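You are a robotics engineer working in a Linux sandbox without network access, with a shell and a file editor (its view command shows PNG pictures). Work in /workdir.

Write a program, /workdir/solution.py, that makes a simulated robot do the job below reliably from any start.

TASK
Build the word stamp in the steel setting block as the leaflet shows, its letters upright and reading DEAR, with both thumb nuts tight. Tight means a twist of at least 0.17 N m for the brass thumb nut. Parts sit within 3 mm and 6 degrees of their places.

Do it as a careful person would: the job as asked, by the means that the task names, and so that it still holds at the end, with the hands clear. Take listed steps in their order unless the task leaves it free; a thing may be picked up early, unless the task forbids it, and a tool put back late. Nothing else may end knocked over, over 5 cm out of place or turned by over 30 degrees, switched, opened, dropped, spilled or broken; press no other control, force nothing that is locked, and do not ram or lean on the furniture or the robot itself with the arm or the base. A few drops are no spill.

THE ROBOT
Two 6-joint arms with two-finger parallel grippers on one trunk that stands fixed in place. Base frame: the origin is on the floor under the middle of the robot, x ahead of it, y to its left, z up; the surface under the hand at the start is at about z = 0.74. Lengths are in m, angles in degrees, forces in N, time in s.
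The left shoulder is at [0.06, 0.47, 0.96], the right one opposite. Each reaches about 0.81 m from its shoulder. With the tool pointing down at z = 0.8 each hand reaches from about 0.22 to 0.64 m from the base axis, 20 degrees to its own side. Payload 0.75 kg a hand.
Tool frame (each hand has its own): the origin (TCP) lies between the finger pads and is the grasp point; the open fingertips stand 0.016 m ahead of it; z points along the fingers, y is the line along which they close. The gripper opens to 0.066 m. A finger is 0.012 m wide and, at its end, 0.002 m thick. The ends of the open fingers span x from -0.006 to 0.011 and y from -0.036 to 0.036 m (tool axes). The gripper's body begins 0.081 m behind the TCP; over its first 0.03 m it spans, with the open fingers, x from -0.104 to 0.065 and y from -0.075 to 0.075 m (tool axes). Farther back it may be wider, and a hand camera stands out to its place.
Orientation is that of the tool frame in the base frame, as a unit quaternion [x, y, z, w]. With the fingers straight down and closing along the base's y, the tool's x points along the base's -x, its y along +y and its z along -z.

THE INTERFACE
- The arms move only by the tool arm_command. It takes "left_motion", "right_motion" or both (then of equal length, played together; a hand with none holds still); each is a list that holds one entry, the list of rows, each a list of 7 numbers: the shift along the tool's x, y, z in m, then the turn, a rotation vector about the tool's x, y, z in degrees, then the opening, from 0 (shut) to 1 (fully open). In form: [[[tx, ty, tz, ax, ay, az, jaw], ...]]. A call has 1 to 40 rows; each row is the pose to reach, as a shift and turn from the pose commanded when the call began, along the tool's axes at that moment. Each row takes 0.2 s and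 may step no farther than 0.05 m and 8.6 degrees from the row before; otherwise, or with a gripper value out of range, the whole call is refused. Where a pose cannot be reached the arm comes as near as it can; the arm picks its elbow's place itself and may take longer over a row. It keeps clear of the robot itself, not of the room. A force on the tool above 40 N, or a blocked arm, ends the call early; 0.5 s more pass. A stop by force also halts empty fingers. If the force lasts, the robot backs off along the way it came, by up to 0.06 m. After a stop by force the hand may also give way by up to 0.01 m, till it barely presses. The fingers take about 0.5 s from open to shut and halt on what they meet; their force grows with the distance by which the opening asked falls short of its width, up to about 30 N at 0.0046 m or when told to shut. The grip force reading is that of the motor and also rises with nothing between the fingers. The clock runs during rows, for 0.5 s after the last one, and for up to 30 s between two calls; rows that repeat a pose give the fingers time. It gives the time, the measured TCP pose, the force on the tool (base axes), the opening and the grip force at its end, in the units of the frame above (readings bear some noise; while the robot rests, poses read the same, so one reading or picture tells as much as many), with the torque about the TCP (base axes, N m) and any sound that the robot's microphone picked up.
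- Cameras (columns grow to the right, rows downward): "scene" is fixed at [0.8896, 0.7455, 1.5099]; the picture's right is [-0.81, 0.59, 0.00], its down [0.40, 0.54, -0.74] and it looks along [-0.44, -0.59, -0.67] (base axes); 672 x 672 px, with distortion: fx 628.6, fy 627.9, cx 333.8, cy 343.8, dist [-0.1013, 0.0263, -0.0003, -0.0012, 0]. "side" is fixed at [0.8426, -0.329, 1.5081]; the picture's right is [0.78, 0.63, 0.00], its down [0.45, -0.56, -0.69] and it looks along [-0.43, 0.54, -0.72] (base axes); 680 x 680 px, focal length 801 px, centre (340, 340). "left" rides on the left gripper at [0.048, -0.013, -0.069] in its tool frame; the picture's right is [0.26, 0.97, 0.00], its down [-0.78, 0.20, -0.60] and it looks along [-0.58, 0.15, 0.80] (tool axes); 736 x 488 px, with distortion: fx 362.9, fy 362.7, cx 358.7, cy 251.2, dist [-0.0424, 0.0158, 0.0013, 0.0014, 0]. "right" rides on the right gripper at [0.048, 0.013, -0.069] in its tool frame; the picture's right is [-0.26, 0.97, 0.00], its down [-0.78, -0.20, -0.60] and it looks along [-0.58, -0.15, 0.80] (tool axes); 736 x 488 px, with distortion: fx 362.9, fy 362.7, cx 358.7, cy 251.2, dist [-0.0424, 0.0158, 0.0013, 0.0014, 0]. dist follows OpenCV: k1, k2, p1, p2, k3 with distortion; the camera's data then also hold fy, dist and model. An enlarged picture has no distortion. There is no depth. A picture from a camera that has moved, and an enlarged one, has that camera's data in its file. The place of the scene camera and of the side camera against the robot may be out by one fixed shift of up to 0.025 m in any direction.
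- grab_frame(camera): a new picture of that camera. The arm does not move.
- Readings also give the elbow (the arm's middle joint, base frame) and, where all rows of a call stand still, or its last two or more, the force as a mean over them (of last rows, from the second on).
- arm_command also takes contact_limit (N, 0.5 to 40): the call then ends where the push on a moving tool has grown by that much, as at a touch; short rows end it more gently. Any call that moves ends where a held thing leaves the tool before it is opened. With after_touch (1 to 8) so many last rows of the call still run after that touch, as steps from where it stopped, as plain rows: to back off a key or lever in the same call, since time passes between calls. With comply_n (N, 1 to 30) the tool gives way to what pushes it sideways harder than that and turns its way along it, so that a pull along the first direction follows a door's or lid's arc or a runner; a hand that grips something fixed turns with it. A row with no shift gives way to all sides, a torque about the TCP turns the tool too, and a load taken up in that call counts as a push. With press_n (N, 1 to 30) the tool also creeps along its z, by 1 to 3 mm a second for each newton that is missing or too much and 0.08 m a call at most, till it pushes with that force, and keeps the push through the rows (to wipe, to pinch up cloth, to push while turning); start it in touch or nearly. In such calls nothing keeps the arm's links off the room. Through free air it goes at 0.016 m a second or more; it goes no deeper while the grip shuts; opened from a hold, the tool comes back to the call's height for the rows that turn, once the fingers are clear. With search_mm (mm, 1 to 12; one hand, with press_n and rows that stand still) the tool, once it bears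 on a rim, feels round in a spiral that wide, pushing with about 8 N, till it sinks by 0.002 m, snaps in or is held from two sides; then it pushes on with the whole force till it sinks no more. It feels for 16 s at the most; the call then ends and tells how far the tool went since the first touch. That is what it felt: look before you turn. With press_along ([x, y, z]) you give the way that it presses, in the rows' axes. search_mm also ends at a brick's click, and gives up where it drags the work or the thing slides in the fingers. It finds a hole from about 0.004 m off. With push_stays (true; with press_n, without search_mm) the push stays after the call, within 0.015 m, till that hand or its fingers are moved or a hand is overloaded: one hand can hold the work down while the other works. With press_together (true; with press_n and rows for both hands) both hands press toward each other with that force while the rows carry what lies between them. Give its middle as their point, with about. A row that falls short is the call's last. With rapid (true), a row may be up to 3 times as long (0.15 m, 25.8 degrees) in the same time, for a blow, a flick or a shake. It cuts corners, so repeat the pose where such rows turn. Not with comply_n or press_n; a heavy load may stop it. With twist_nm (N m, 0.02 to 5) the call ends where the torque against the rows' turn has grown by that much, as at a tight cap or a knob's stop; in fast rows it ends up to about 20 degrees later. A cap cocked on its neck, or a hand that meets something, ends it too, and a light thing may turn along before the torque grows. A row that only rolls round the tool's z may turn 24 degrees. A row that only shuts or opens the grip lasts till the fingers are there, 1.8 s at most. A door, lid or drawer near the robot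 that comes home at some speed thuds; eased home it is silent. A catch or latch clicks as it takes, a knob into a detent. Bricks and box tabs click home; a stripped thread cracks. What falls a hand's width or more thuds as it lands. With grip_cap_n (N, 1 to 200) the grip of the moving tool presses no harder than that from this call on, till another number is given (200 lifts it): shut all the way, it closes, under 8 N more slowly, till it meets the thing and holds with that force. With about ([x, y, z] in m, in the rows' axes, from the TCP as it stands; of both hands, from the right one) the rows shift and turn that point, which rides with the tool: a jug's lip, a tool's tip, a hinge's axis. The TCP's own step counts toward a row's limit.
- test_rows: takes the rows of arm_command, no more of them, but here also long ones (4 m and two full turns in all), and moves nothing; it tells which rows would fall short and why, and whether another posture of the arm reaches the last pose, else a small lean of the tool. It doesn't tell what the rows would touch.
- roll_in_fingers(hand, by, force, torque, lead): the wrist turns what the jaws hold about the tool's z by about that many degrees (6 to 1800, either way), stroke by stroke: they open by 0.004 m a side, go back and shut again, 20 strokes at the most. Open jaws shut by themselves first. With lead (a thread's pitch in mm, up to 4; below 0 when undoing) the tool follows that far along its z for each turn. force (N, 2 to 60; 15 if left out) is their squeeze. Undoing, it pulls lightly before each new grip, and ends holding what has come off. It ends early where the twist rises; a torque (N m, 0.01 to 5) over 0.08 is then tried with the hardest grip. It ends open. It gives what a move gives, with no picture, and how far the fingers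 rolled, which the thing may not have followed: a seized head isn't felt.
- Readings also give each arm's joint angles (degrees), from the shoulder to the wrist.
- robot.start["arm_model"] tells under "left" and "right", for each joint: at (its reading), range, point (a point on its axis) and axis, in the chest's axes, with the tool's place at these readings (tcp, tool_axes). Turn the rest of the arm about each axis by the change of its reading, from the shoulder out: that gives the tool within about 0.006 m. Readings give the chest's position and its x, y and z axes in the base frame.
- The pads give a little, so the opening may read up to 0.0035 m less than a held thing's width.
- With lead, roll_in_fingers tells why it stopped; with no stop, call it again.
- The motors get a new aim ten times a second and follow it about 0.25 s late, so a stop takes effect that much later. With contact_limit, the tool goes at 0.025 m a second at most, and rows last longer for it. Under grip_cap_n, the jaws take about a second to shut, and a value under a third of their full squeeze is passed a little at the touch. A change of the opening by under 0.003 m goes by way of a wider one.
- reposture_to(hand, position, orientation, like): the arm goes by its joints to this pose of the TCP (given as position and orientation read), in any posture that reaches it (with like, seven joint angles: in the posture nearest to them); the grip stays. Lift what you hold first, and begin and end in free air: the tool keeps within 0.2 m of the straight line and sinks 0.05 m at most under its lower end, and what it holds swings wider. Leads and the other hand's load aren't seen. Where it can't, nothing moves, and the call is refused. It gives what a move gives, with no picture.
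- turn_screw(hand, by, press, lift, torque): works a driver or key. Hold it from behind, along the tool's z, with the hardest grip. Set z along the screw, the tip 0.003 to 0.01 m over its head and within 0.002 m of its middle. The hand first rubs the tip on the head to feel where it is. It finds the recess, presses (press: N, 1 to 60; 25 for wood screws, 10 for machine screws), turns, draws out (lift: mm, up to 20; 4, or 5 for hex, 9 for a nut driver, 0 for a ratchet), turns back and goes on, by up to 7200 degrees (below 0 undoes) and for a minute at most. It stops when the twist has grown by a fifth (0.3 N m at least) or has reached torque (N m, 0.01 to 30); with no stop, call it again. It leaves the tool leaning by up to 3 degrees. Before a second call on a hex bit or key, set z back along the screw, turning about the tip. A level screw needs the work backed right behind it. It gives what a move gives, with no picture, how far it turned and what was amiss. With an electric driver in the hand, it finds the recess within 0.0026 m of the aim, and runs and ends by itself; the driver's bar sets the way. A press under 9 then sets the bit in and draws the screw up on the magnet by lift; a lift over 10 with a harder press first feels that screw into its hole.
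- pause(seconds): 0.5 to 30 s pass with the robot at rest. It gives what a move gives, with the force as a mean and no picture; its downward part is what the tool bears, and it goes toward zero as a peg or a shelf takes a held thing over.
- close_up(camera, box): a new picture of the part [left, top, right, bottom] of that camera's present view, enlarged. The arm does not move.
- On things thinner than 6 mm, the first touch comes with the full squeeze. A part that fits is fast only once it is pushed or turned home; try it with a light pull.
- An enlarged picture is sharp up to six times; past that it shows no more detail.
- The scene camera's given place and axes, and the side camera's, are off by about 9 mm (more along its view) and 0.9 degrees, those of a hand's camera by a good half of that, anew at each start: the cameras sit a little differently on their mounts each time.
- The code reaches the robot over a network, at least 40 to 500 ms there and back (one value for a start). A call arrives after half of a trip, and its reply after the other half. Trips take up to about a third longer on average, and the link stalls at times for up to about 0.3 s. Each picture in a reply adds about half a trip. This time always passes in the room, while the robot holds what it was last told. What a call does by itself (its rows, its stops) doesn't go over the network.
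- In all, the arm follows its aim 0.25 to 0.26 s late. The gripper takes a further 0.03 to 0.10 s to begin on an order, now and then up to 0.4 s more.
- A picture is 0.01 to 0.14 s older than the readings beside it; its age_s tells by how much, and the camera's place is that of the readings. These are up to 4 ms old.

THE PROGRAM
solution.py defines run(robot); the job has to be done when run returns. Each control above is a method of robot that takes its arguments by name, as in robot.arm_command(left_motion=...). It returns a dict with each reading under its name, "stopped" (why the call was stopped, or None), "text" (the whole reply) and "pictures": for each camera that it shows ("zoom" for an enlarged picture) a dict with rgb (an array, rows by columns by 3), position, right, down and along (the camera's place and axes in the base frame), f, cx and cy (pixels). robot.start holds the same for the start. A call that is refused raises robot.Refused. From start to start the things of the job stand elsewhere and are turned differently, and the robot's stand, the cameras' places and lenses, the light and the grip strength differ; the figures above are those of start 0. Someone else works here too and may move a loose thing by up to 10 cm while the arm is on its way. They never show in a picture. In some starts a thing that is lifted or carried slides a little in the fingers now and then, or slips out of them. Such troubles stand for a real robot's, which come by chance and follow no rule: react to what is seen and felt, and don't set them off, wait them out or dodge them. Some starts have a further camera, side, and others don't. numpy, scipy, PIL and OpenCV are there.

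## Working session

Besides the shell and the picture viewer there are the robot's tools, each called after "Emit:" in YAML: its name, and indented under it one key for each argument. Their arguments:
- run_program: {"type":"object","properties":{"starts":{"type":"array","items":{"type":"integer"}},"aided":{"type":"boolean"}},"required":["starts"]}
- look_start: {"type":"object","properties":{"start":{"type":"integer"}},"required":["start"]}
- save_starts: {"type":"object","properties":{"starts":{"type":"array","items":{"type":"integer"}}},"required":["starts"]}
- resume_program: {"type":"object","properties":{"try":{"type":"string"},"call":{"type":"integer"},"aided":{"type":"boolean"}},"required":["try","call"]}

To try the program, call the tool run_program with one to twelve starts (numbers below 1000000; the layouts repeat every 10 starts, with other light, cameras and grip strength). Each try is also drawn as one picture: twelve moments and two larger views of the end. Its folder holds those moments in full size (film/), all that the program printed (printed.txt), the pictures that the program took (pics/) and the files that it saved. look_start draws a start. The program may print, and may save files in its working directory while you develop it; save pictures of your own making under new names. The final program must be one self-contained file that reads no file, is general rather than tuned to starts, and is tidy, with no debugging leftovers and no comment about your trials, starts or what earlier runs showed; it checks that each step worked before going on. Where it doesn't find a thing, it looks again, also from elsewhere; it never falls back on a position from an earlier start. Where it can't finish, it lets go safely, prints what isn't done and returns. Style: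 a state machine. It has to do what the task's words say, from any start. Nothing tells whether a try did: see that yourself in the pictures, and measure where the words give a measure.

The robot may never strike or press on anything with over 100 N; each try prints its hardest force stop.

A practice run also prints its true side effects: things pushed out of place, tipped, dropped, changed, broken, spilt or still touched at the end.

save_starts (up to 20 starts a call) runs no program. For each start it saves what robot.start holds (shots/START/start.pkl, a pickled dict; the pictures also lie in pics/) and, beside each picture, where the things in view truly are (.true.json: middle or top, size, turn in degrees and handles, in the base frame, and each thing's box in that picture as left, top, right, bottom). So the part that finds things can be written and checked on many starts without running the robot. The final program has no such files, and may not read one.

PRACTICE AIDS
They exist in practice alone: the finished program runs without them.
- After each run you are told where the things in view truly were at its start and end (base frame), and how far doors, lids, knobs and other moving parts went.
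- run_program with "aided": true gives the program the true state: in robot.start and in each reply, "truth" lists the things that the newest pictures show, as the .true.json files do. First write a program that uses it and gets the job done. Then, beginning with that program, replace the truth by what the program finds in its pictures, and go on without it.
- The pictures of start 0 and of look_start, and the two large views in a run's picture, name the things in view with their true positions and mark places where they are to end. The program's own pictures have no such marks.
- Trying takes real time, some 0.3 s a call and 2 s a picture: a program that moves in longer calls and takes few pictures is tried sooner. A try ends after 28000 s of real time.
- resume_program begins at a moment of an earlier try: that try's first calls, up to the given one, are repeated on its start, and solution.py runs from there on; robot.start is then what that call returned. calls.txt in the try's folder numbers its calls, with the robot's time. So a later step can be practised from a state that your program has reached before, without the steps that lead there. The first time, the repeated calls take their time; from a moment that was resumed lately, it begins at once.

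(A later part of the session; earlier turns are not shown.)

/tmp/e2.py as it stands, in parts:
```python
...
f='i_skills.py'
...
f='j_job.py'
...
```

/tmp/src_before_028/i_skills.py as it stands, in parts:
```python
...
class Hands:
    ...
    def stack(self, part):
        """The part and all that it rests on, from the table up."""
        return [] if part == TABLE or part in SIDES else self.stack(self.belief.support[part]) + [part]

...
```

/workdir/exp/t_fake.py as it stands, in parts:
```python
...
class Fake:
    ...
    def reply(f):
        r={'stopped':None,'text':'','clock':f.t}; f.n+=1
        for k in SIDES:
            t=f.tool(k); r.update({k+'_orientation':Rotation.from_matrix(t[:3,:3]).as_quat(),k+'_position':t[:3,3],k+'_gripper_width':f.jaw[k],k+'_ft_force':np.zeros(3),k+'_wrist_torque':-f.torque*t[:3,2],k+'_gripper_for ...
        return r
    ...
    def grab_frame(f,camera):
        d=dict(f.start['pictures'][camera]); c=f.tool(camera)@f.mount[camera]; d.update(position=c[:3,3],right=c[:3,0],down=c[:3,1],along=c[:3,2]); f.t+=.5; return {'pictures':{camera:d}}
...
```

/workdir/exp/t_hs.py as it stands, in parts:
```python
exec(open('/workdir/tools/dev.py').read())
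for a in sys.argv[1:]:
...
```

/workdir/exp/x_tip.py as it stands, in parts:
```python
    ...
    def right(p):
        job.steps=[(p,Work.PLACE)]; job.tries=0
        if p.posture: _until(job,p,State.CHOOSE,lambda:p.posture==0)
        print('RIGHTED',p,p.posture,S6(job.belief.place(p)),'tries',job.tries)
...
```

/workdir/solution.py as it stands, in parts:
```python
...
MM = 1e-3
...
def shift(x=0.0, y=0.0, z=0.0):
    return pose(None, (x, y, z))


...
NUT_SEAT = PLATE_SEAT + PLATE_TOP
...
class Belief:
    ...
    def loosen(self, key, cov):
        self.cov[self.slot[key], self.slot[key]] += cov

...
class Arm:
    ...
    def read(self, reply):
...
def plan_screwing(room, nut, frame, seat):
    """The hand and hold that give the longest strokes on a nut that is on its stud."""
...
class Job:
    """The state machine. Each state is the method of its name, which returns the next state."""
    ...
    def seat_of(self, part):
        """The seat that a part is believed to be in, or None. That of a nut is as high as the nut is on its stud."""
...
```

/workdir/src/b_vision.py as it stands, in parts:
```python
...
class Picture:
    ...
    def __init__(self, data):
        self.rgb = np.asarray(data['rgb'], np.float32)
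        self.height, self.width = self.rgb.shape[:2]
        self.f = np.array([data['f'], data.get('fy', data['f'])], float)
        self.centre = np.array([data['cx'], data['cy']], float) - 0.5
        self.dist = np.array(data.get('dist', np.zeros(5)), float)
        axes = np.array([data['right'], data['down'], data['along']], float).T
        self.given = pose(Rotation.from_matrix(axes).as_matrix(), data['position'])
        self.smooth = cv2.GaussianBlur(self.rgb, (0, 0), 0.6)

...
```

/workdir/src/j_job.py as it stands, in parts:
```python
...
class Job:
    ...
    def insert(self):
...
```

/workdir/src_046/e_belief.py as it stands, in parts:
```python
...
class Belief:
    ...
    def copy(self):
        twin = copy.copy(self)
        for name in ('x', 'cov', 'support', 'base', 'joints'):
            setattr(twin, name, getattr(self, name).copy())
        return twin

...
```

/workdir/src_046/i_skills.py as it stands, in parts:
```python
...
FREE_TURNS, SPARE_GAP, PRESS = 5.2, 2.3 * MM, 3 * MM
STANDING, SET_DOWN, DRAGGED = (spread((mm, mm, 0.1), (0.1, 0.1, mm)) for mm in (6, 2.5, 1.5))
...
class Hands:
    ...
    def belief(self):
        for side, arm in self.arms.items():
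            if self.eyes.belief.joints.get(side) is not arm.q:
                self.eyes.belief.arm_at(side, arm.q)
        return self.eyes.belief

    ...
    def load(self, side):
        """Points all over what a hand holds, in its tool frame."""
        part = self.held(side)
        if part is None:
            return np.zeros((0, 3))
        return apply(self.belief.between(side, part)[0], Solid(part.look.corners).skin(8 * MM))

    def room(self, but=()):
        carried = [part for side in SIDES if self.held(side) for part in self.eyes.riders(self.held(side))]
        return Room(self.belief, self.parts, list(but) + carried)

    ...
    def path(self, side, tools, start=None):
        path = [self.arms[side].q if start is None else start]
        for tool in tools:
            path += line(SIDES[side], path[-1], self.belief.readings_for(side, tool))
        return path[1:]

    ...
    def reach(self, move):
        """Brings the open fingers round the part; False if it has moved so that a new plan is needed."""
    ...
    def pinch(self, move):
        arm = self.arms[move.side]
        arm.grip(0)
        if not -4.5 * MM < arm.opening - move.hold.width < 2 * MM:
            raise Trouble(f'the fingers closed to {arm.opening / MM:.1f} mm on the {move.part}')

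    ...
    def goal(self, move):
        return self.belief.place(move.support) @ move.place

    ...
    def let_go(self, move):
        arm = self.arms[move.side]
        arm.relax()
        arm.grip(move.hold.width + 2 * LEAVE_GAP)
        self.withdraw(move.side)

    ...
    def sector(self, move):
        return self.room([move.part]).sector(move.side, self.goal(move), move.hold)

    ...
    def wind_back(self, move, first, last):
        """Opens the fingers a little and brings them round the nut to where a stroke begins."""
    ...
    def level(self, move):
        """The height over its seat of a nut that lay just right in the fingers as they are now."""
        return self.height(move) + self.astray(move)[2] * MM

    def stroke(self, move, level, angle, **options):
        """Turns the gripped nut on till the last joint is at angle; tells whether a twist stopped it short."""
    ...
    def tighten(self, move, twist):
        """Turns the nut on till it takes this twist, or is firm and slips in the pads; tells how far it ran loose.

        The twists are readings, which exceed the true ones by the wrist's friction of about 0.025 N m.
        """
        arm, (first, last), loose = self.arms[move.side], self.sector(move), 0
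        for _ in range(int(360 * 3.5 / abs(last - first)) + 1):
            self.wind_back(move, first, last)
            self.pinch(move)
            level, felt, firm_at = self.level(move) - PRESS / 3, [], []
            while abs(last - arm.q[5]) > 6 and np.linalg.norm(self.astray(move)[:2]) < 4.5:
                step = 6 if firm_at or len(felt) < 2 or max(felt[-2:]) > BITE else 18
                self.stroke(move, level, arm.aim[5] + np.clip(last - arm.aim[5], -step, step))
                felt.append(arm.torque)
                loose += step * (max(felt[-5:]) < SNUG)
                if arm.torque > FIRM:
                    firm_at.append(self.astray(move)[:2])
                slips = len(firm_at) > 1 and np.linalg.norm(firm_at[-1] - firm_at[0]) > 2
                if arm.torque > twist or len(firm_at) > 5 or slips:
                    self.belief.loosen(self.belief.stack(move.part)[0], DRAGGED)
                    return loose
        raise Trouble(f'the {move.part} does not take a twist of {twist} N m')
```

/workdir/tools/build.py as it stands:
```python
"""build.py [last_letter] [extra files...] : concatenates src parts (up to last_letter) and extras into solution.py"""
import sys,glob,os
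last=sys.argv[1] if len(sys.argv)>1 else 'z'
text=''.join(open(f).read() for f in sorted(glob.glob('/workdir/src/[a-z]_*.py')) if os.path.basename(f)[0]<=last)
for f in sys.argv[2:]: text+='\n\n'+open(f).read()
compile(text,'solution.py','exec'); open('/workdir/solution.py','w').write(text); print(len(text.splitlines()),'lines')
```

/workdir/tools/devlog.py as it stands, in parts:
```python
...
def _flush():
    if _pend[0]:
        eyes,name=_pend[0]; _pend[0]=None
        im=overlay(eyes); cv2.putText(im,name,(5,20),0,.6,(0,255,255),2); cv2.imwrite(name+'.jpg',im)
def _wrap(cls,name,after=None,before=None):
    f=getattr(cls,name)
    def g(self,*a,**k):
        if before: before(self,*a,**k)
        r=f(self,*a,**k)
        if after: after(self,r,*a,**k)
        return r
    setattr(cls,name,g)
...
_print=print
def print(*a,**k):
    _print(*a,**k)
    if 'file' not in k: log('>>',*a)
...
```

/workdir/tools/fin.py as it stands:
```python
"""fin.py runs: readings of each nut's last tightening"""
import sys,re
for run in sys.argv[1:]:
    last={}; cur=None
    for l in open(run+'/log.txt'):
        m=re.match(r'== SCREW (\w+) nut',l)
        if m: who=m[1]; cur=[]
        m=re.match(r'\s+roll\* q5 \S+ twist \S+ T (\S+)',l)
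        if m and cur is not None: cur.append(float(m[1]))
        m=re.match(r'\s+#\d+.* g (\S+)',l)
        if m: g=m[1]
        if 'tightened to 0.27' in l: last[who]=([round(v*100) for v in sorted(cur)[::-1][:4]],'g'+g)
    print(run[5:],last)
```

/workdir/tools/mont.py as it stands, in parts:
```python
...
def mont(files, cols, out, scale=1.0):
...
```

```bash
cd /workdir; cp solution.py solution_046.py; ls runs/046_start166 runs/046_start166/film; ls runs/046_start166/pics | wc -l; ls runs/046_start166/pics | tail -8; tail -25 runs/046_start166/calls.txt | cut -c1-300; cat tools/mont.py
```

```text
runs/046_start166:
calls.txt
film
film.png
pics
printed.txt
solution.py

runs/046_start166/film:
00_0s.png
01_61s.png
02_99s.png
03_148s.png
04_213s.png
05_293s.png
06_463s.png
07_636s.png
08_828s.png
09_975s.png
10_1146s.png
11_1272s.png
176
581_left.json
581_left.png
583_left.json
583_left.png
593_left.json
593_left.png
604_left.json
604_left.png
526 1221.6 s arm_command
527 1222.1 s grab_frame
528 1224.8 s arm_command
529 1226.5 s arm_command
530 1228.2 s arm_command
531 1230.0 s arm_command
532 1231.7 s arm_command
533 1233.4 s arm_command
534 1235.1 s arm_command
535 1236.9 s arm_command
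536 1238.9 s arm_command
537 1239.3 s grab_frame
538 1242.0 s arm_command
539 1243.8 s arm_command
540 1245.5 s arm_command
541 1247.6 s arm_command
542 1249.4 s arm_command
543 1251.0 s arm_command
544 1252.7 s arm_command
545 1255.0 s arm_command
546 1256.7 s arm_command
547 1257.9 s reposture_to
548 1258.4 s grab_frame
549 1268.7 s arm_command
550 1271.4 s arm_command
import sys, cv2, numpy as np
def mont(files, cols, out, scale=1.0):
    ims=[cv2.imread(f) if isinstance(f,str) else f for f in files]
    ims=[cv2.resize(i,None,fx=scale,fy=scale,interpolation=cv2.INTER_AREA if scale<1 else cv2.INTER_CUBIC) for i in ims]
    h=max(i.shape[0] for i in ims); w=max(i.shape[1] for i in ims)
    rows=(len(ims)+cols-1)//cols
    M=np.zeros((rows*h,cols*w,3),np.uint8)
    for k,i in enumerate(ims):
        M[(k//cols)*h:(k//cols)*h+i.shape[0],(k%cols)*w:(k%cols)*w+i.shape[1]]=i
    cv2.imwrite(out,M)
if __name__=='__main__':
    mont(sys.argv[4:],int(sys.argv[2]),sys.argv[1],float(sys.argv[3]))
```

View /workdir/runs/046_start166/film.png

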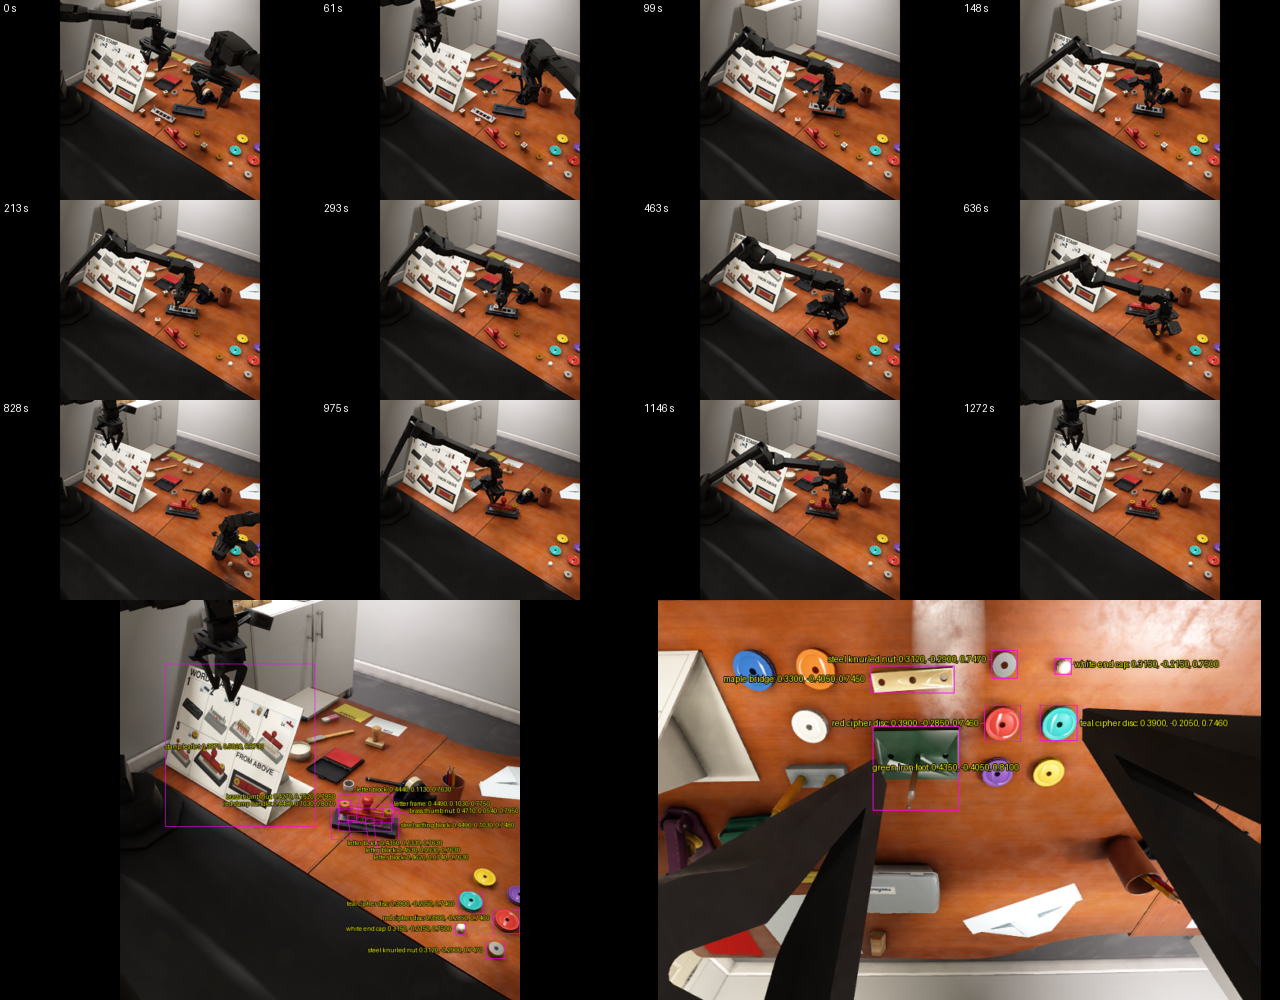

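```bash
cd /workdir; cat runs/046_start166/pics/604_left.json; echo; cat runs/046_start166/printed.txt | head -3
cat > tools/word.py <<'E'
"""word.py out run:x,y ... : the picture of each run that shows the four set letters best (laid flat, as read from the robot), and its last picture"""
import sys,glob,json,cv2,numpy as np
sys.path.insert(0,'/workdir/tools'); from mont import mont
def flat(f,at,z,half=(0.05,0.09),px=0.0005):
    d=json.load(open(f[:-3]+'json')); im=cv2.imread(f)
    xs=at[0]+half[0]-np.arange(0,2*half[0],px); ys=at[1]+half[1]-np.arange(0,2*half[1],px)
    Y,X=np.meshgrid(ys,xs); P=np.dstack([X,Y,np.full(X.shape,z)])-d['position']
    c=P@np.array([d['right'],d['down'],d['along']]).T
    x,y=c[...,0]/np.maximum(c[...,2],1e-3),c[...,1]/np.maximum(c[...,2],1e-3); r2=np.minimum(x*x+y*y,2.5); k=d.get('dist',[0]*5); g=1+r2*(k[0]+r2*k[1])
    return cv2.remap(im,np.float32(x*g*d['f']+d['cx']),np.float32(y*g*d['f']+d['cy']),cv2.INTER_LINEAR)
ims=[];last=[]
for a in sys.argv[2:]:
    run,at=a.split(':'); at=[float(v) for v in at.split(',')]
    fs=sorted(glob.glob(f'/workdir/runs/{run}/pics/*_left.png')+glob.glob(f'/workdir/runs/{run}/pics/*_right.png'),key=lambda f:int(f.split('/')[-1].split('_')[0]))
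    fl=[flat(f,at,0.778) for f in fs]
    def red(i): b,g,r=np.moveaxis(i[70:130,130:230].astype(float)+5,-1,0); return ((r>1.6*g)&(g-b<0.15*(r-b))).mean()
    def score(i):
        i=i[50:150,80:280].astype(np.float32); g=i.mean(2); w=(i.min(2)>0.7*i.max(2))&(g>110)
        ink=cv2.morphologyEx(g,cv2.MORPH_BLACKHAT,np.ones((9,9)))>50
        return (ink&(cv2.blur(np.float32(w),(15,15))>0.35)).sum()
    k=int(np.argmax([score(i) for i in fl]))
    im=fl[k].copy(); cv2.putText(im,run[-3:]+' '+fs[k].split('/')[-1][:3],(4,16),0,0.55,(0,255,0),2); ims.append(im)
    im=cv2.imread(fs[-1]); cv2.putText(im,run[-3:],(8,36),0,1.2,(0,255,0),3); last.append(im)
mont(ims,4,sys.argv[1]+'_word.png'); mont(last,3,sys.argv[1]+'_last.png',0.65)
E
python tools/word.py view/046 046_start166:0.449,0.103 046_start168:0.425,0.141 046_start169:0.454,0.171 046_start170:0.471,0.113 046_start171:0.456,0.107 046_start173:0.462,0.023 046_start174:0.471,0.102 046_start175:0.461,0.152 046_start176:0.45,0.103 046_start177:0.456,0.019 046_start179:0.454,0.171; ls view/046*
```

```text
{"position": [0.4499, 0.1202, 0.9327], "right": [-0.919, -0.386, 0.0812], "down": [-0.2763, 0.777, 0.5656], "along": [-0.2814, 0.4973, -0.8207], "f": 362.9, "cx": 358.7, "cy": 251.2, "fy": 362.7, "dist": [-0.0424, 0.0158, 0.0013, 0.0014, 0], "model": "radial", "age_s": 0.04}
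The frame is put in place.
The letter D is put in place.
The letter E is put in place.
view/046_last.png
view/046_word.png
```

View /workdir/view/046_word.png

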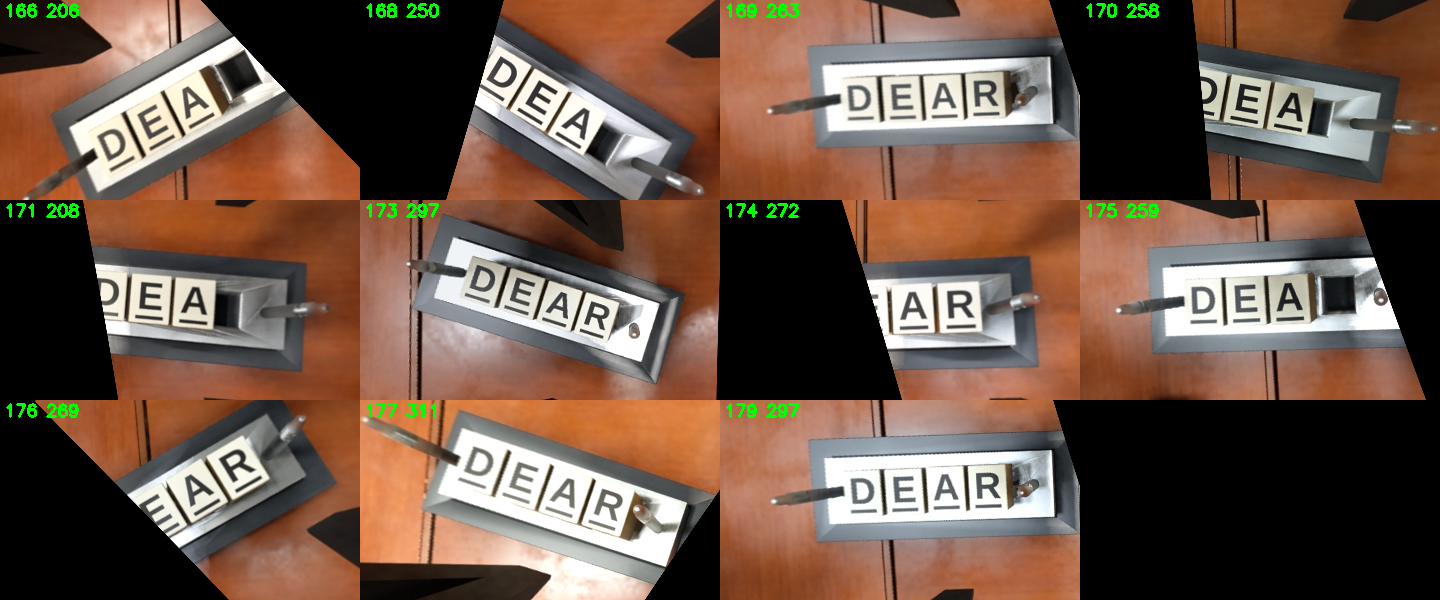

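View /workdir/view/046_last.png

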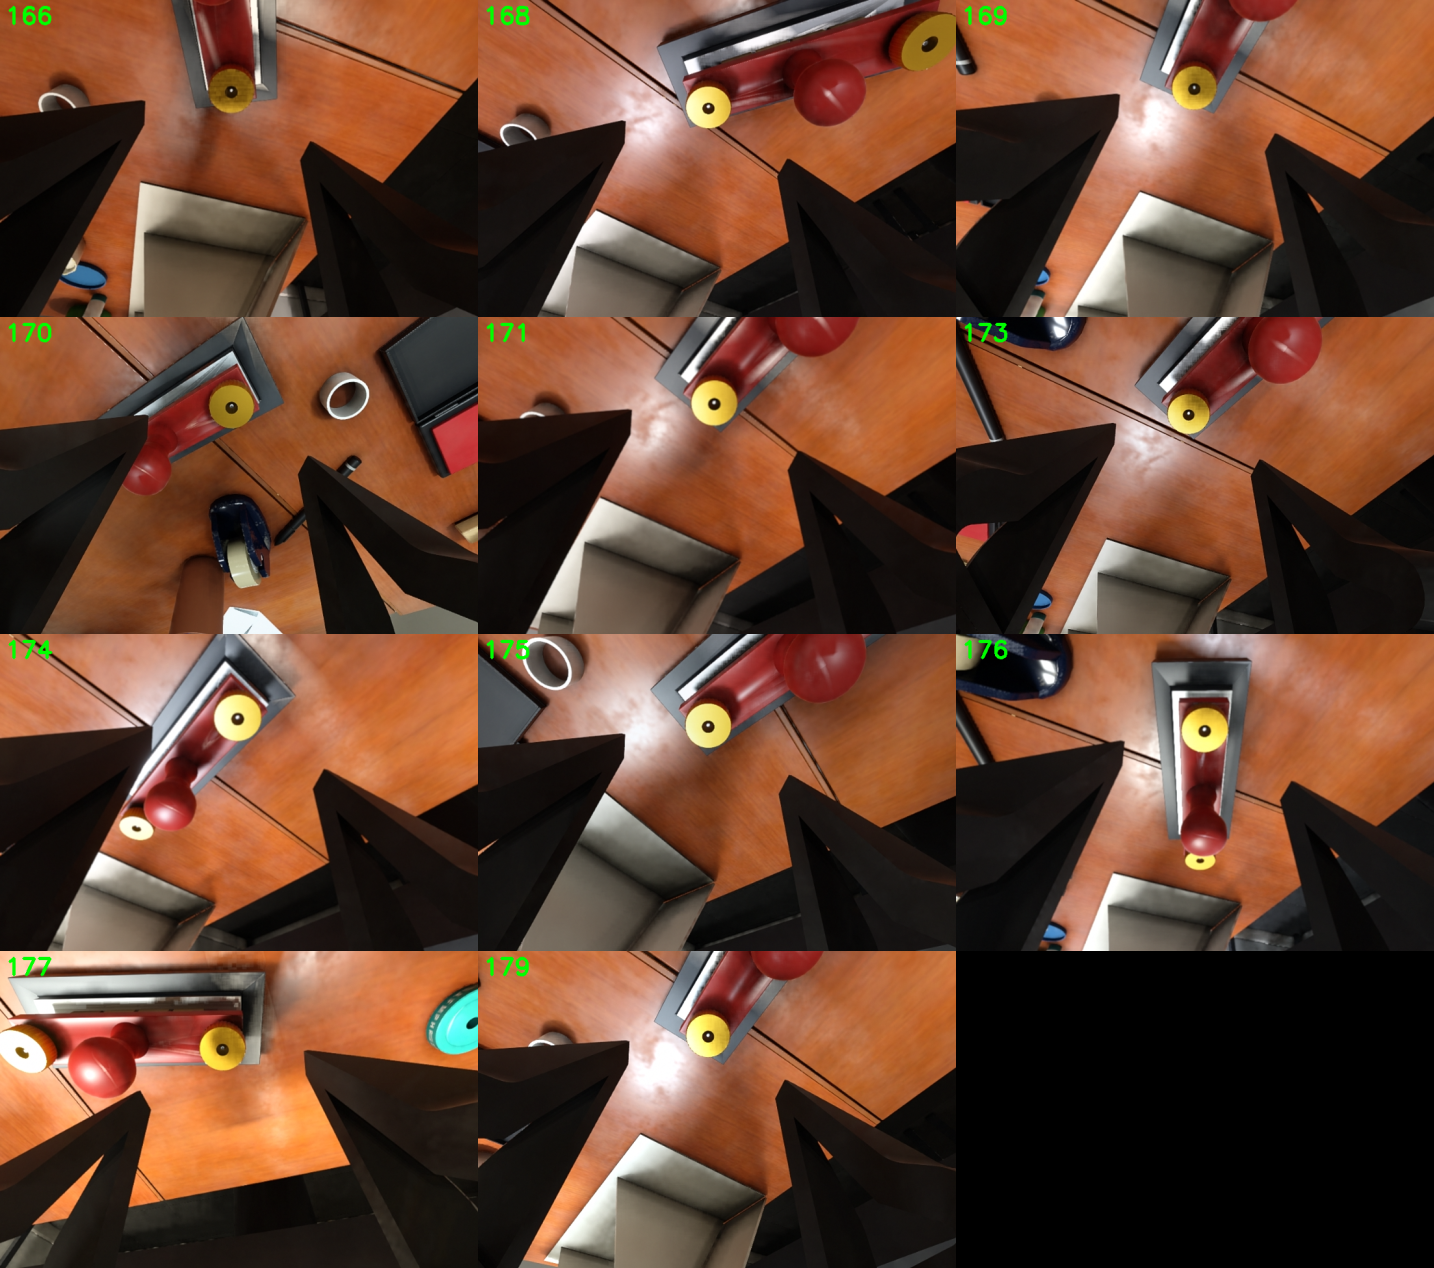

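```bash
cd /workdir; cat tools/devlog.py; python - <<'E'
import json,glob
f=sorted(glob.glob('shots/4/pics/*left.true.json')+glob.glob('shots/4/pics/*right.true.json'))
print(f)
d=json.load(open(f[0])); print(type(d)); print(json.dumps(d)[:900])
E
python tools/fin.py runs/045_start15[89] runs/045_start16[02-7] 2>&1 | cut -c1-220 | head -50
```

```text
# ---- dev logging (appended at build time only)
import sys,pickle,time,traceback,os
np.set_printoptions(precision=2,suppress=True,linewidth=200)
_LOG=open('log.txt','w'); _N=[0]; _J=[None]
def log(*a): print(*a,file=_LOG,flush=True)
def S6(T): return step_of(T)*[1e3,1e3,1e3,57.296,57.296,57.296]
def draw(pic,items,others=(),img=None):
    im=np.ascontiguousarray(pic.rgb[:,:,::-1].astype(np.uint8)) if img is None else img
    for shape,place in items:
        e=Edges(pic,shape,place,others,3,piece_px=9)
        if not e.count: continue
        g,w=e.match(np.zeros(e.count),1.0)
        for p,ww in zip(e.origin,w):
            cv2.circle(im,tuple(int(round(v*16)) for v in p),14,(0,255,0) if ww>0.15 else (255,0,255),-1,cv2.LINE_AA,4)
    return im
def overlay(eyes):
    B=eyes.belief; im=draw(eyes.picture,[(eyes.fingers,B.between(eyes.camera,eyes.side)[0])])
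    for p in eyes.parts:
        if B.knows(p): im=draw(eyes.picture,[(p.look.shape,B.between(eyes.camera,p)[0])],eyes.screens(B,[p]),im)
    return im
_pend=[None]
def _flush():
    if _pend[0]:
        eyes,name=_pend[0]; _pend[0]=None
        im=overlay(eyes); cv2.putText(im,name,(5,20),0,.6,(0,255,255),2); cv2.imwrite(name+'.jpg',im)
def _wrap(cls,name,after=None,before=None):
    f=getattr(cls,name)
    def g(self,*a,**k):
        if before: before(self,*a,**k)
        r=f(self,*a,**k)
        if after: after(self,r,*a,**k)
        return r
    setattr(cls,name,g)
def _call(self,r,control,**k):
    _N[0]+=1
    if control not in('grab_frame','close_up'):
        log('   #%d t%.0f %s %s xyz'%(_N[0],r['clock'],self.side[0],control[:4]),self.tool[:3,3]*1e3,'F',np.array(r.get(self.side+'_mean force',r[self.side+'_ft_force'])),'w %.1f'%(self.opening*1e3),'g %.0f'%r[self.side+'_gripper_force'],r['stopped'] or '', *[l for l in r['text'].split('\n') if 'sound' in l or 'heard' in l or 'short' in l])
    if control=='roll_in_fingers': log(r['text'])
_wrap(Arm,'call',_call,lambda s,c,**k:_flush())
_wrap(Arm,'picture',lambda s,r,*a:_N.__setitem__(0,_N[0]+1),lambda s,*a:_flush())
_L={}
_wrap(Sight,'__init__',lambda s,r,*a:_L.__setitem__('s',s))
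_wrap(Belief,'learn',lambda s,r,c,k,si,z:_L.update(chi=r,l=si))
def _look(self,r,side):
    _pend[0]=(self.eyes,'v%03d'%_N[0]); log('  look v%03d'%_N[0],side)
    B=self.eyes.belief; P=self.parts; ix=lambda k:P.index(k) if k in P else k
    pickle.dump(dict(x=B.x,cov=B.cov,support={ix(k):ix(v) for k,v in B.support.items()},base={ix(k):v for k,v in B.base.items()},joints=B.joints,postures=[p.posture for p in P],side=side,opening=self.arms[side].opening,bare=np.packbits(self.eyes.bare),truth=self.arms[side].reply.get('truth')),open('v%03d.pkl'%_N[0],'wb'))
_wrap(Hands,'look',_look)
def _rel(self,part):
    B=self.belief
    if not B.knows(part): return ''
    return '%s %s'%(B.support[part],S6(B.between(B.support[part],part)[0]))
_sight=Eyes.sight
def _s(self,belief,part,slack,pinned=False,least=.3):
    r=_sight(self,belief,part,slack,pinned,least); s=_L['s']
    sh=self.share(belief,part,s.place) if not pinned and s.score else 0
    if sh and (slack.any() or (not r and sh>max(least,.3))): log('     sight',part,'ok' if r else 'NO','%.2f,%.2f/%.2f'%(s.score,s.weakest,sh),'moved',S6(inv(belief.between(self.camera,part)[0])@s.place))
    return r
Eyes.sight=_s
_wrap(Eyes,'track',lambda s,r,p,*a,**k:r and log('      ->',p,'on',_rel(s,p),'chi %.0f'%_L['chi']))
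_wrap(Eyes,'agrees',lambda s,r,p,*a:r or log('      surprise',p,'%.0f'%_L['chi']))
def _roll(s,r,move,level,stops,free,**k):
    arm=s.arms[move.side]; log('      roll%s q5 %.0f twist %.3f T %.3f Fz %.0f h %.2f lvl %.1f'%('' if free else '*',arm.q[5],arm.sign*(arm.q[5]-arm.aim[5])*.107,arm.torque,arm.push,s.height(move)*1e3,level*1e3),'astray',s.astray(move).round(1),'lag',(arm.aim-arm.q)[1:3],*(['bias',arm.bias[:5]] if free else []),r or '')
_wrap(Hands,'roll',_roll)
_wrap(Hands,'wind_back',lambda s,r,move,*a:log('      wound h %.2f turns %.2f gap %.2f'%(s.height(move)*1e3,s.turns.get(move.part,0),s.belief.between(s.parts[2],move.part)[0][2,3]*1e3-PLATE_TOP),'astray',s.astray(move).round(1),'handle',_rel(s,s.parts[2]),'block',S6(s.belief.place(s.parts[0]))[[0,1,5]]))
_wrap(Arm,'haul',lambda s,r,p:log('      haul lag',s.aim-s.q,'miss',p[-1]-s.q))
_wrap(Hands,'tighten',lambda s,r,m,t:log('      tightened to',t,'loose',r))
MOST_TROUBLES=9
_wrap(Hands,'sector',lambda s,r,*a:log('      sector',np.array(r)))
_wrap(Hands,'draw',None,lambda s,m,way:log('      draw',way*1e3))
_wrap(Hands,'insert',lambda s,r,m,*a:log('      inserted',r,'%.1f'%(s.height(m)*1e3)))
_wrap(Job,'seat_of',lambda s,r,p:log('      sits',p,r is not None,_rel(s,p)))
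_wrap(Arm,'trim',None,lambda s,c:log('      trim',c))
_wrap(Eyes,'find',lambda s,r,p,*a,**k:log('     find',p,r,*(['posture %d'%p.posture] if p.posture else []),*(['%.2f,%.2f'%(_L['l'].score,_L['l'].weakest),_rel(s,p)] if r else [])))
_wrap(Job,'examine',lambda s,r,p:log('     examined',p,r,p.posture))
_wrap(Eyes,'gauge_fingers',lambda s,r:log('     gauge',r))
_OFF=['']
_wrap(Hands,'offset',lambda s,r,key,goal:log('      off',key,r[0]*1e3,np.degrees(r[1])) if sys._getframe(2).f_code.co_name in('lower','centre') else None)
def _mv(m): return 'None' if m is None or m.hold is None else '%s %s hold %s -> %s %s'%(m.part,m.side,np.r_[m.hold.tool[:3,3]*1e3,yaw_of(m.hold.tool@turn('y',180)),angle_between(m.hold.tool[:3,2],-UP)],m.support,S6(m.place))
def _dump(job,state):
    B=job.eyes.belief; P=job.parts; ix=lambda k:P.index(k) if k in P else k; m=job.move
    plain=lambda o:{k:v for k,v in vars(o).items() if isinstance(v,(int,float,str,set,np.ndarray,np.floating))}
    pickle.dump(dict(x=B.x,cov=B.cov,support={ix(k):ix(v) for k,v in B.support.items()},base={ix(k):v for k,v in B.base.items()},joints=B.joints,bare=np.packbits(job.eyes.bare),
        postures=[p.posture for p in P],arms={s:plain(a) for s,a in job.hands.arms.items()},hands=plain(job.hands),lost={ix(k):v for k,v in job.hands.lost.items()},turns={ix(k):v for k,v in job.hands.turns.items()},steps=[(ix(p),w.name) for p,w in job.steps],job=plain(job),state=state,
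        move=m and (ix(m.part),m.side,m.part.holds.index(m.hold) if m.hold in m.part.holds else 0,ix(m.support),m.place)),open('s%03d_%s.pkl'%(_N[0],state),'wb'))
class _Start:
    """robot whose start holds what a fresh Arm needs"""
    def __init__(s,robot,run):
        import json
        s._r=robot; s.start=dict(robot.start); s.start['pictures']={}
        for side in SIDES:
            d=json.load(open(run+'/pics/000_%s.json'%side)) if os.path.exists(run+'/pics/000_%s.json'%side) else json.load(open('/workdir/start0/pics/000_%s.json'%side)); d['rgb']=np.zeros((8,8,3)); s.start['pictures'][side]=d
    def __getattr__(s,k): return getattr(s._r,k)
def load_job(robot,run,name):
    run='/workdir/runs/'+run; d=pickle.load(open(run+'/'+name+'.pkl','rb')); job=Job(_Start(robot,run)); P=job.parts; ix=lambda k:P[k] if isinstance(k,int) else k
    [p.assume(k) for p,k in zip(P,d.get('postures',[]))]
    B=job.eyes.belief; B.x,B.cov,B.joints=d['x'],d['cov'],d['joints']; _N[0]=int(name[1:4])
    B.support={ix(k):ix(v) for k,v in d['support'].items()}; B.base={ix(k):v for k,v in d['base'].items()}
    job.eyes.bare=np.unpackbits(d['bare'])[:job.eyes.bare.size].reshape(job.eyes.bare.shape)>0
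    for s,a in job.hands.arms.items():
        if 'arms' in d: vars(a).update({k:v for k,v in d['arms'][s].items() if k not in('q','tool')})
    if 'arms' in d:
        vars(job.hands).update(d['hands']); m=d['move']
        if 'steps' in d: job.steps=[(P[i],Work[w]) for i,w in d['steps']]; vars(job).update(d['job']); job.hands.lost={P[k]:v for k,v in d['lost'].items()}; job.hands.turns={P[k]:v for k,v in d.get('turns',{}).items()}
        else: job.steps=job.steps[len(d['done']):]
        if m:
            if isinstance(m[2],int): h=P[m[0]].holds[m[2]]
            else: h=Hold((0,0,0),0,0,0,0); vars(h).update(m[2])
            job.move=Move(P[m[0]],m[1],h,ix(m[3]),m[4])
        job.hands.look(m[1] if m else 'left')
    return job,d
for _st in State:
    if hasattr(Job,_st.name.lower()):
        _wrap(Job,_st.name.lower(),(lambda s,r:log('  move',_mv(s.move))) if _st.name=='CHOOSE' else None,(lambda n:lambda s:(log('==',n,s.move.part if s.move else '','at',_N[0],'cpu %.0f'%time.process_time()),_dump(s,n)))(_st.name))
_ti=Trouble.__init__
def _t(self,*a): log('!! TROUBLE',*a); _ti(self,*a)
Trouble.__init__=_t
_print=print
def print(*a,**k):
    _print(*a,**k)
    if 'file' not in k: log('>>',*a)
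_run=run
def run(robot):
    try: _run(robot)
    finally: _flush()
['shots/4/pics/000_left.true.json', 'shots/4/pics/000_right.true.json']
<class 'dict'>
{"time_s": 0.0, "things": [{"name": "steel setting block", "centre": [0.497, 0.081, 0.748], "size": [0.16, 0.062, 0.016], "yaw": -88.0, "tilt": 0, "foot_top_z": [0.74, 0.756], "box": [179, 138, 334, 221]}, {"name": "letter frame", "centre": [0.393, 0.024, 0.765], "size": [0.13, 0.038, 0.05], "yaw": -94.0, "tilt": 0, "foot_top_z": [0.74, 0.79], "box": [122, 18, 285, 117]}, {"name": "letter block", "centre": [0.516, -0.073, 0.756], "size": [0.02, 0.024, 0.031], "yaw": 40.0, "tilt": 0, "foot_top_z": [0.74, 0.771], "box": [87, 153, 127, 188]}, {"name": "letter block", "centre": [0.369, 0.183, 0.756], "size": [0.02, 0.024, 0.031], "yaw": 25.0, "tilt": 0, "foot_top_z": [0.74, 0.771], "box": [369, 81, 398, 113]}, {"name": "letter block", "centre": [0.292, 0.137, 0.756], "size": [0.02, 0.024, 0.031], "yaw": -59.0, "tilt": 0, "foot_top_z": [0.74, 0.771], "box": [350, -4, 377, 6]}, {"name": "lette
045_start158 {'first': ([32, 27, 27, 25], 'g32'), 'second': ([31, 25, 20, 17], 'g33')}
045_start159 {'first': ([29, 26, 17, 16], 'g21'), 'second': ([26, 24, 24, 17], 'g21')}
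045_start160 {'first': ([27, 26, 22, 22], 'g27'), 'second': ([36, 22], 'g27')}
045_start162 {'first': ([30, 22, 18, 18], 'g27'), 'second': ([28, 27], 'g27')}
045_start163 {'first': ([26, 26, 23, 23], 'g26'), 'second': ([31, 26, 14, 12], 'g25')}
045_start164 {'first': ([27, 26, 24, 24], 'g28'), 'second': ([36, 18], 'g28')}
045_start165 {'first': ([28, 21, 21, 18], 'g33'), 'second': ([34, 27, 13], 'g33')}
045_start167 {'first': ([30, 26, 24, 23], 'g33'), 'second': ([36, 11], 'g33')}
```

```bash
cd /workdir; python - <<'E'
exec(open('tools/ed.py').read())
s=open('src/i_skills.py').read()
a="""                    self.belief.loosen(self.belief.stack(move.part)[0], DRAGGED)
                    return loose
"""
assert s.count(a)==1
s=s.replace(a,"""                    print(f'The twist on the {move.part} reads {max(felt):.2f} N m.')
"""+a)
open('src/i_skills.py','w').write(s)
E
cat > exp/x_audit.py <<'E'
# ---- aided audit (dev only): true nut angle against the twist reading, while tightening and after the job
_A=open('audit.txt','w'); _ON=[False]
def _truth(hands,move,tag):
    arm=hands.arms[move.side]; r=arm.robot.grab_frame(camera=move.side); _N[0]+=1
    t=r.get('truth') or []; t=t['things'] if isinstance(t,dict) else t
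    at=hands.goal(move)[:2,3]
    nuts=sorted((x for x in t if x['name']=='brass thumb nut'),key=lambda x:np.linalg.norm(np.array(x['centre'][:2])-at))
    nut=nuts[0]['yaw'] if nuts and np.linalg.norm(np.array(nuts[0]['centre'][:2])-at)<.02 else None
    base=next((x['yaw'] for x in t if x['name'] in('red stamp handle',)),None)
    _print(tag,str(move.part).split()[0],'q5 %.1f T %.3f g %.0f'%(arm.q[5],arm.torque,arm.reply[move.side+'_gripper_force']),'nut',nut,'handle',base,file=_A,flush=True)
def _safe(hands,move,tag):
    try: _truth(hands,move,tag)
    except Exception: traceback.print_exc(file=_A)
_wrap(Hands,'tighten',lambda s,r,m,t:_ON.__setitem__(0,False),lambda s,m,t:_ON.__setitem__(0,'job%.2f'%t))
_wrap(Hands,'stroke',lambda s,r,m,*a,**k:_ON[0] and s.arms[m.side].torque>.07 and _safe(s,m,_ON[0]))
_wrap(Hands,'pinch',lambda s,r,m:_ON[0] and _safe(s,m,'pinch'))
def run(robot):
    job=Job(robot); job.run(); hands=job.hands; _ON[0]=False
    try:
        for nut in job.nuts:
            seat=job.seat_of(nut)
            move=plan_screwing(hands.room([nut]),nut,job.frame,shift(*seat[:2,3],NUT_SEAT*MM))
            if not hands.reach(move): continue
            arm=hands.arms[move.side]; first,last=hands.sector(move)
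            hands.wind_back(move,first,last); hands.pinch(move); level=hands.level(move)-PRESS/3
            _safe(hands,move,'AUDIT0')
            for k in range(14):
                hands.stroke(move,level,arm.aim[5]+np.sign(last-first)*1.5); _safe(hands,move,'AUDIT')
                if arm.torque>.36: break
            hands.let_go(move)
    except Exception: traceback.print_exc(file=_A)
    _flush()
E
python tools/build.py z tools/devlog.py exp/x_audit.py; cat exp/t_fake.py | head -60
```

```text
2466 lines
"""kinematic dry run: a fake robot that moves perfectly and a fake vision that knows the truth"""
exec(open('/workdir/tools/dev.py').read())
s=int(sys.argv[1]); T=layout(s)
if len(T)<10: T.append(truepose(.39,.6,-90))
class Fake:
    class Refused(Exception): pass
    def __init__(f):
        f.start=pickle.load(open(f'/workdir/shots/{s}/start.pkl','rb')); f.aim={k:toolof(f.start,k) for k in SIDES}; f.jaw={k:.066 for k in SIDES}; f.n=0; f.t=0; f.torque=0
        f.mount={k:inv(f.aim[k])@Picture(f.start['pictures'][k]).given for k in SIDES}
    def tool(f,k):
        q=joints_for(SIDES[k],f.aim[k]); return tool_at(SIDES[k],2*q-held_up(SIDES[k],q))
    def reply(f):
        r={'stopped':None,'text':'','clock':f.t}; f.n+=1
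        for k in SIDES:
            t=f.tool(k); r.update({k+'_orientation':Rotation.from_matrix(t[:3,:3]).as_quat(),k+'_position':t[:3,3],k+'_gripper_width':f.jaw[k],k+'_ft_force':np.zeros(3),k+'_wrist_torque':-f.torque*t[:3,2],k+'_gripper_force':0})
        return r
    def arm_command(f,left_motion=None,right_motion=None,**o):
        k='left' if left_motion else 'right'; rows=(left_motion or right_motion)[0]; assert 1<=len(rows)<=40,len(rows)
        P=[np.eye(4)]+[pose_of(np.r_[r[:3],np.radians(r[3:6])]) for r in rows]
        for a,b in zip(P,P[1:]):
            d=S6(inv(a)@b); ang=np.linalg.norm(d[3:]); assert np.linalg.norm(d[:3])<50 and (ang<8.6 or (ang<24 and np.linalg.norm(d[:3])<2 and np.hypot(*d[3:5])<2)),d
        f.aim[k]=f.aim[k]@P[-1]; f.jaw[k]=max(rows[-1][6]*.066,J.move.hold.width-.001 if J.move and rows[-1][6]==0 else 0); f.t+=.5+.2*len(rows)
        f.torque=.3*(J.move is not None and J.move.part in J.nuts and rows[-1][6]==0 and J.belief.support[J.move.part]==J.frame and J.hands.height(J.move)<0)
        return f.reply()
    def reposture_to(f,hand,position,orientation,like): f.aim[hand]=pose(Rotation.from_quat(orientation).as_matrix(),position); f.t+=1.5; return f.reply()
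    def grab_frame(f,camera):
        d=dict(f.start['pictures'][camera]); c=f.tool(camera)@f.mount[camera]; d.update(position=c[:3,3],right=c[:3,0],down=c[:3,1],along=c[:3,2]); f.t+=.5; return {'pictures':{camera:d}}
def _find(e,part,*a,**k): e.belief.seat(part,TABLE,shift(z=-.74)@T[e.parts.index(part)],spread(.1,.1)); return True
Eyes.find=_find; Eyes.track=Eyes.confirm=Eyes.gauge_fingers=lambda *a,**k:True; Eyes.map_table=lambda e:e.bare.fill(True)
F=Fake(); J=Job(F); t0=time.time()
for n in('pick','draw','set_down','screw'):
    def w(f,n):
        def g(j):
            m=j.move; print('  ',n,m.part,m.side,'lean %.0f'%angle_between(m.hold.tool[:3,2],-UP),*([j.way*1e3] if n=='draw' else []),'t%.0f'%F.t); return f(j)
        return g
    if n!='pick' or '-v' in sys.argv: setattr(Job,n,w(getattr(Job,n),n))
_p=print
def print(*a):
    if not str(a[0]).startswith('The ') or 'not' in a[0]: _p(*a)
J.run(); _p('layout',s,'calls',F.n,'sim %.0f cpu %.0f'%(F.t,time.time()-t0),'stretch %.0f'%(stud_stretch(J.hands.room(),J.belief.place(J.block))*1e3),'drawn',J.drawn*1e3)
```

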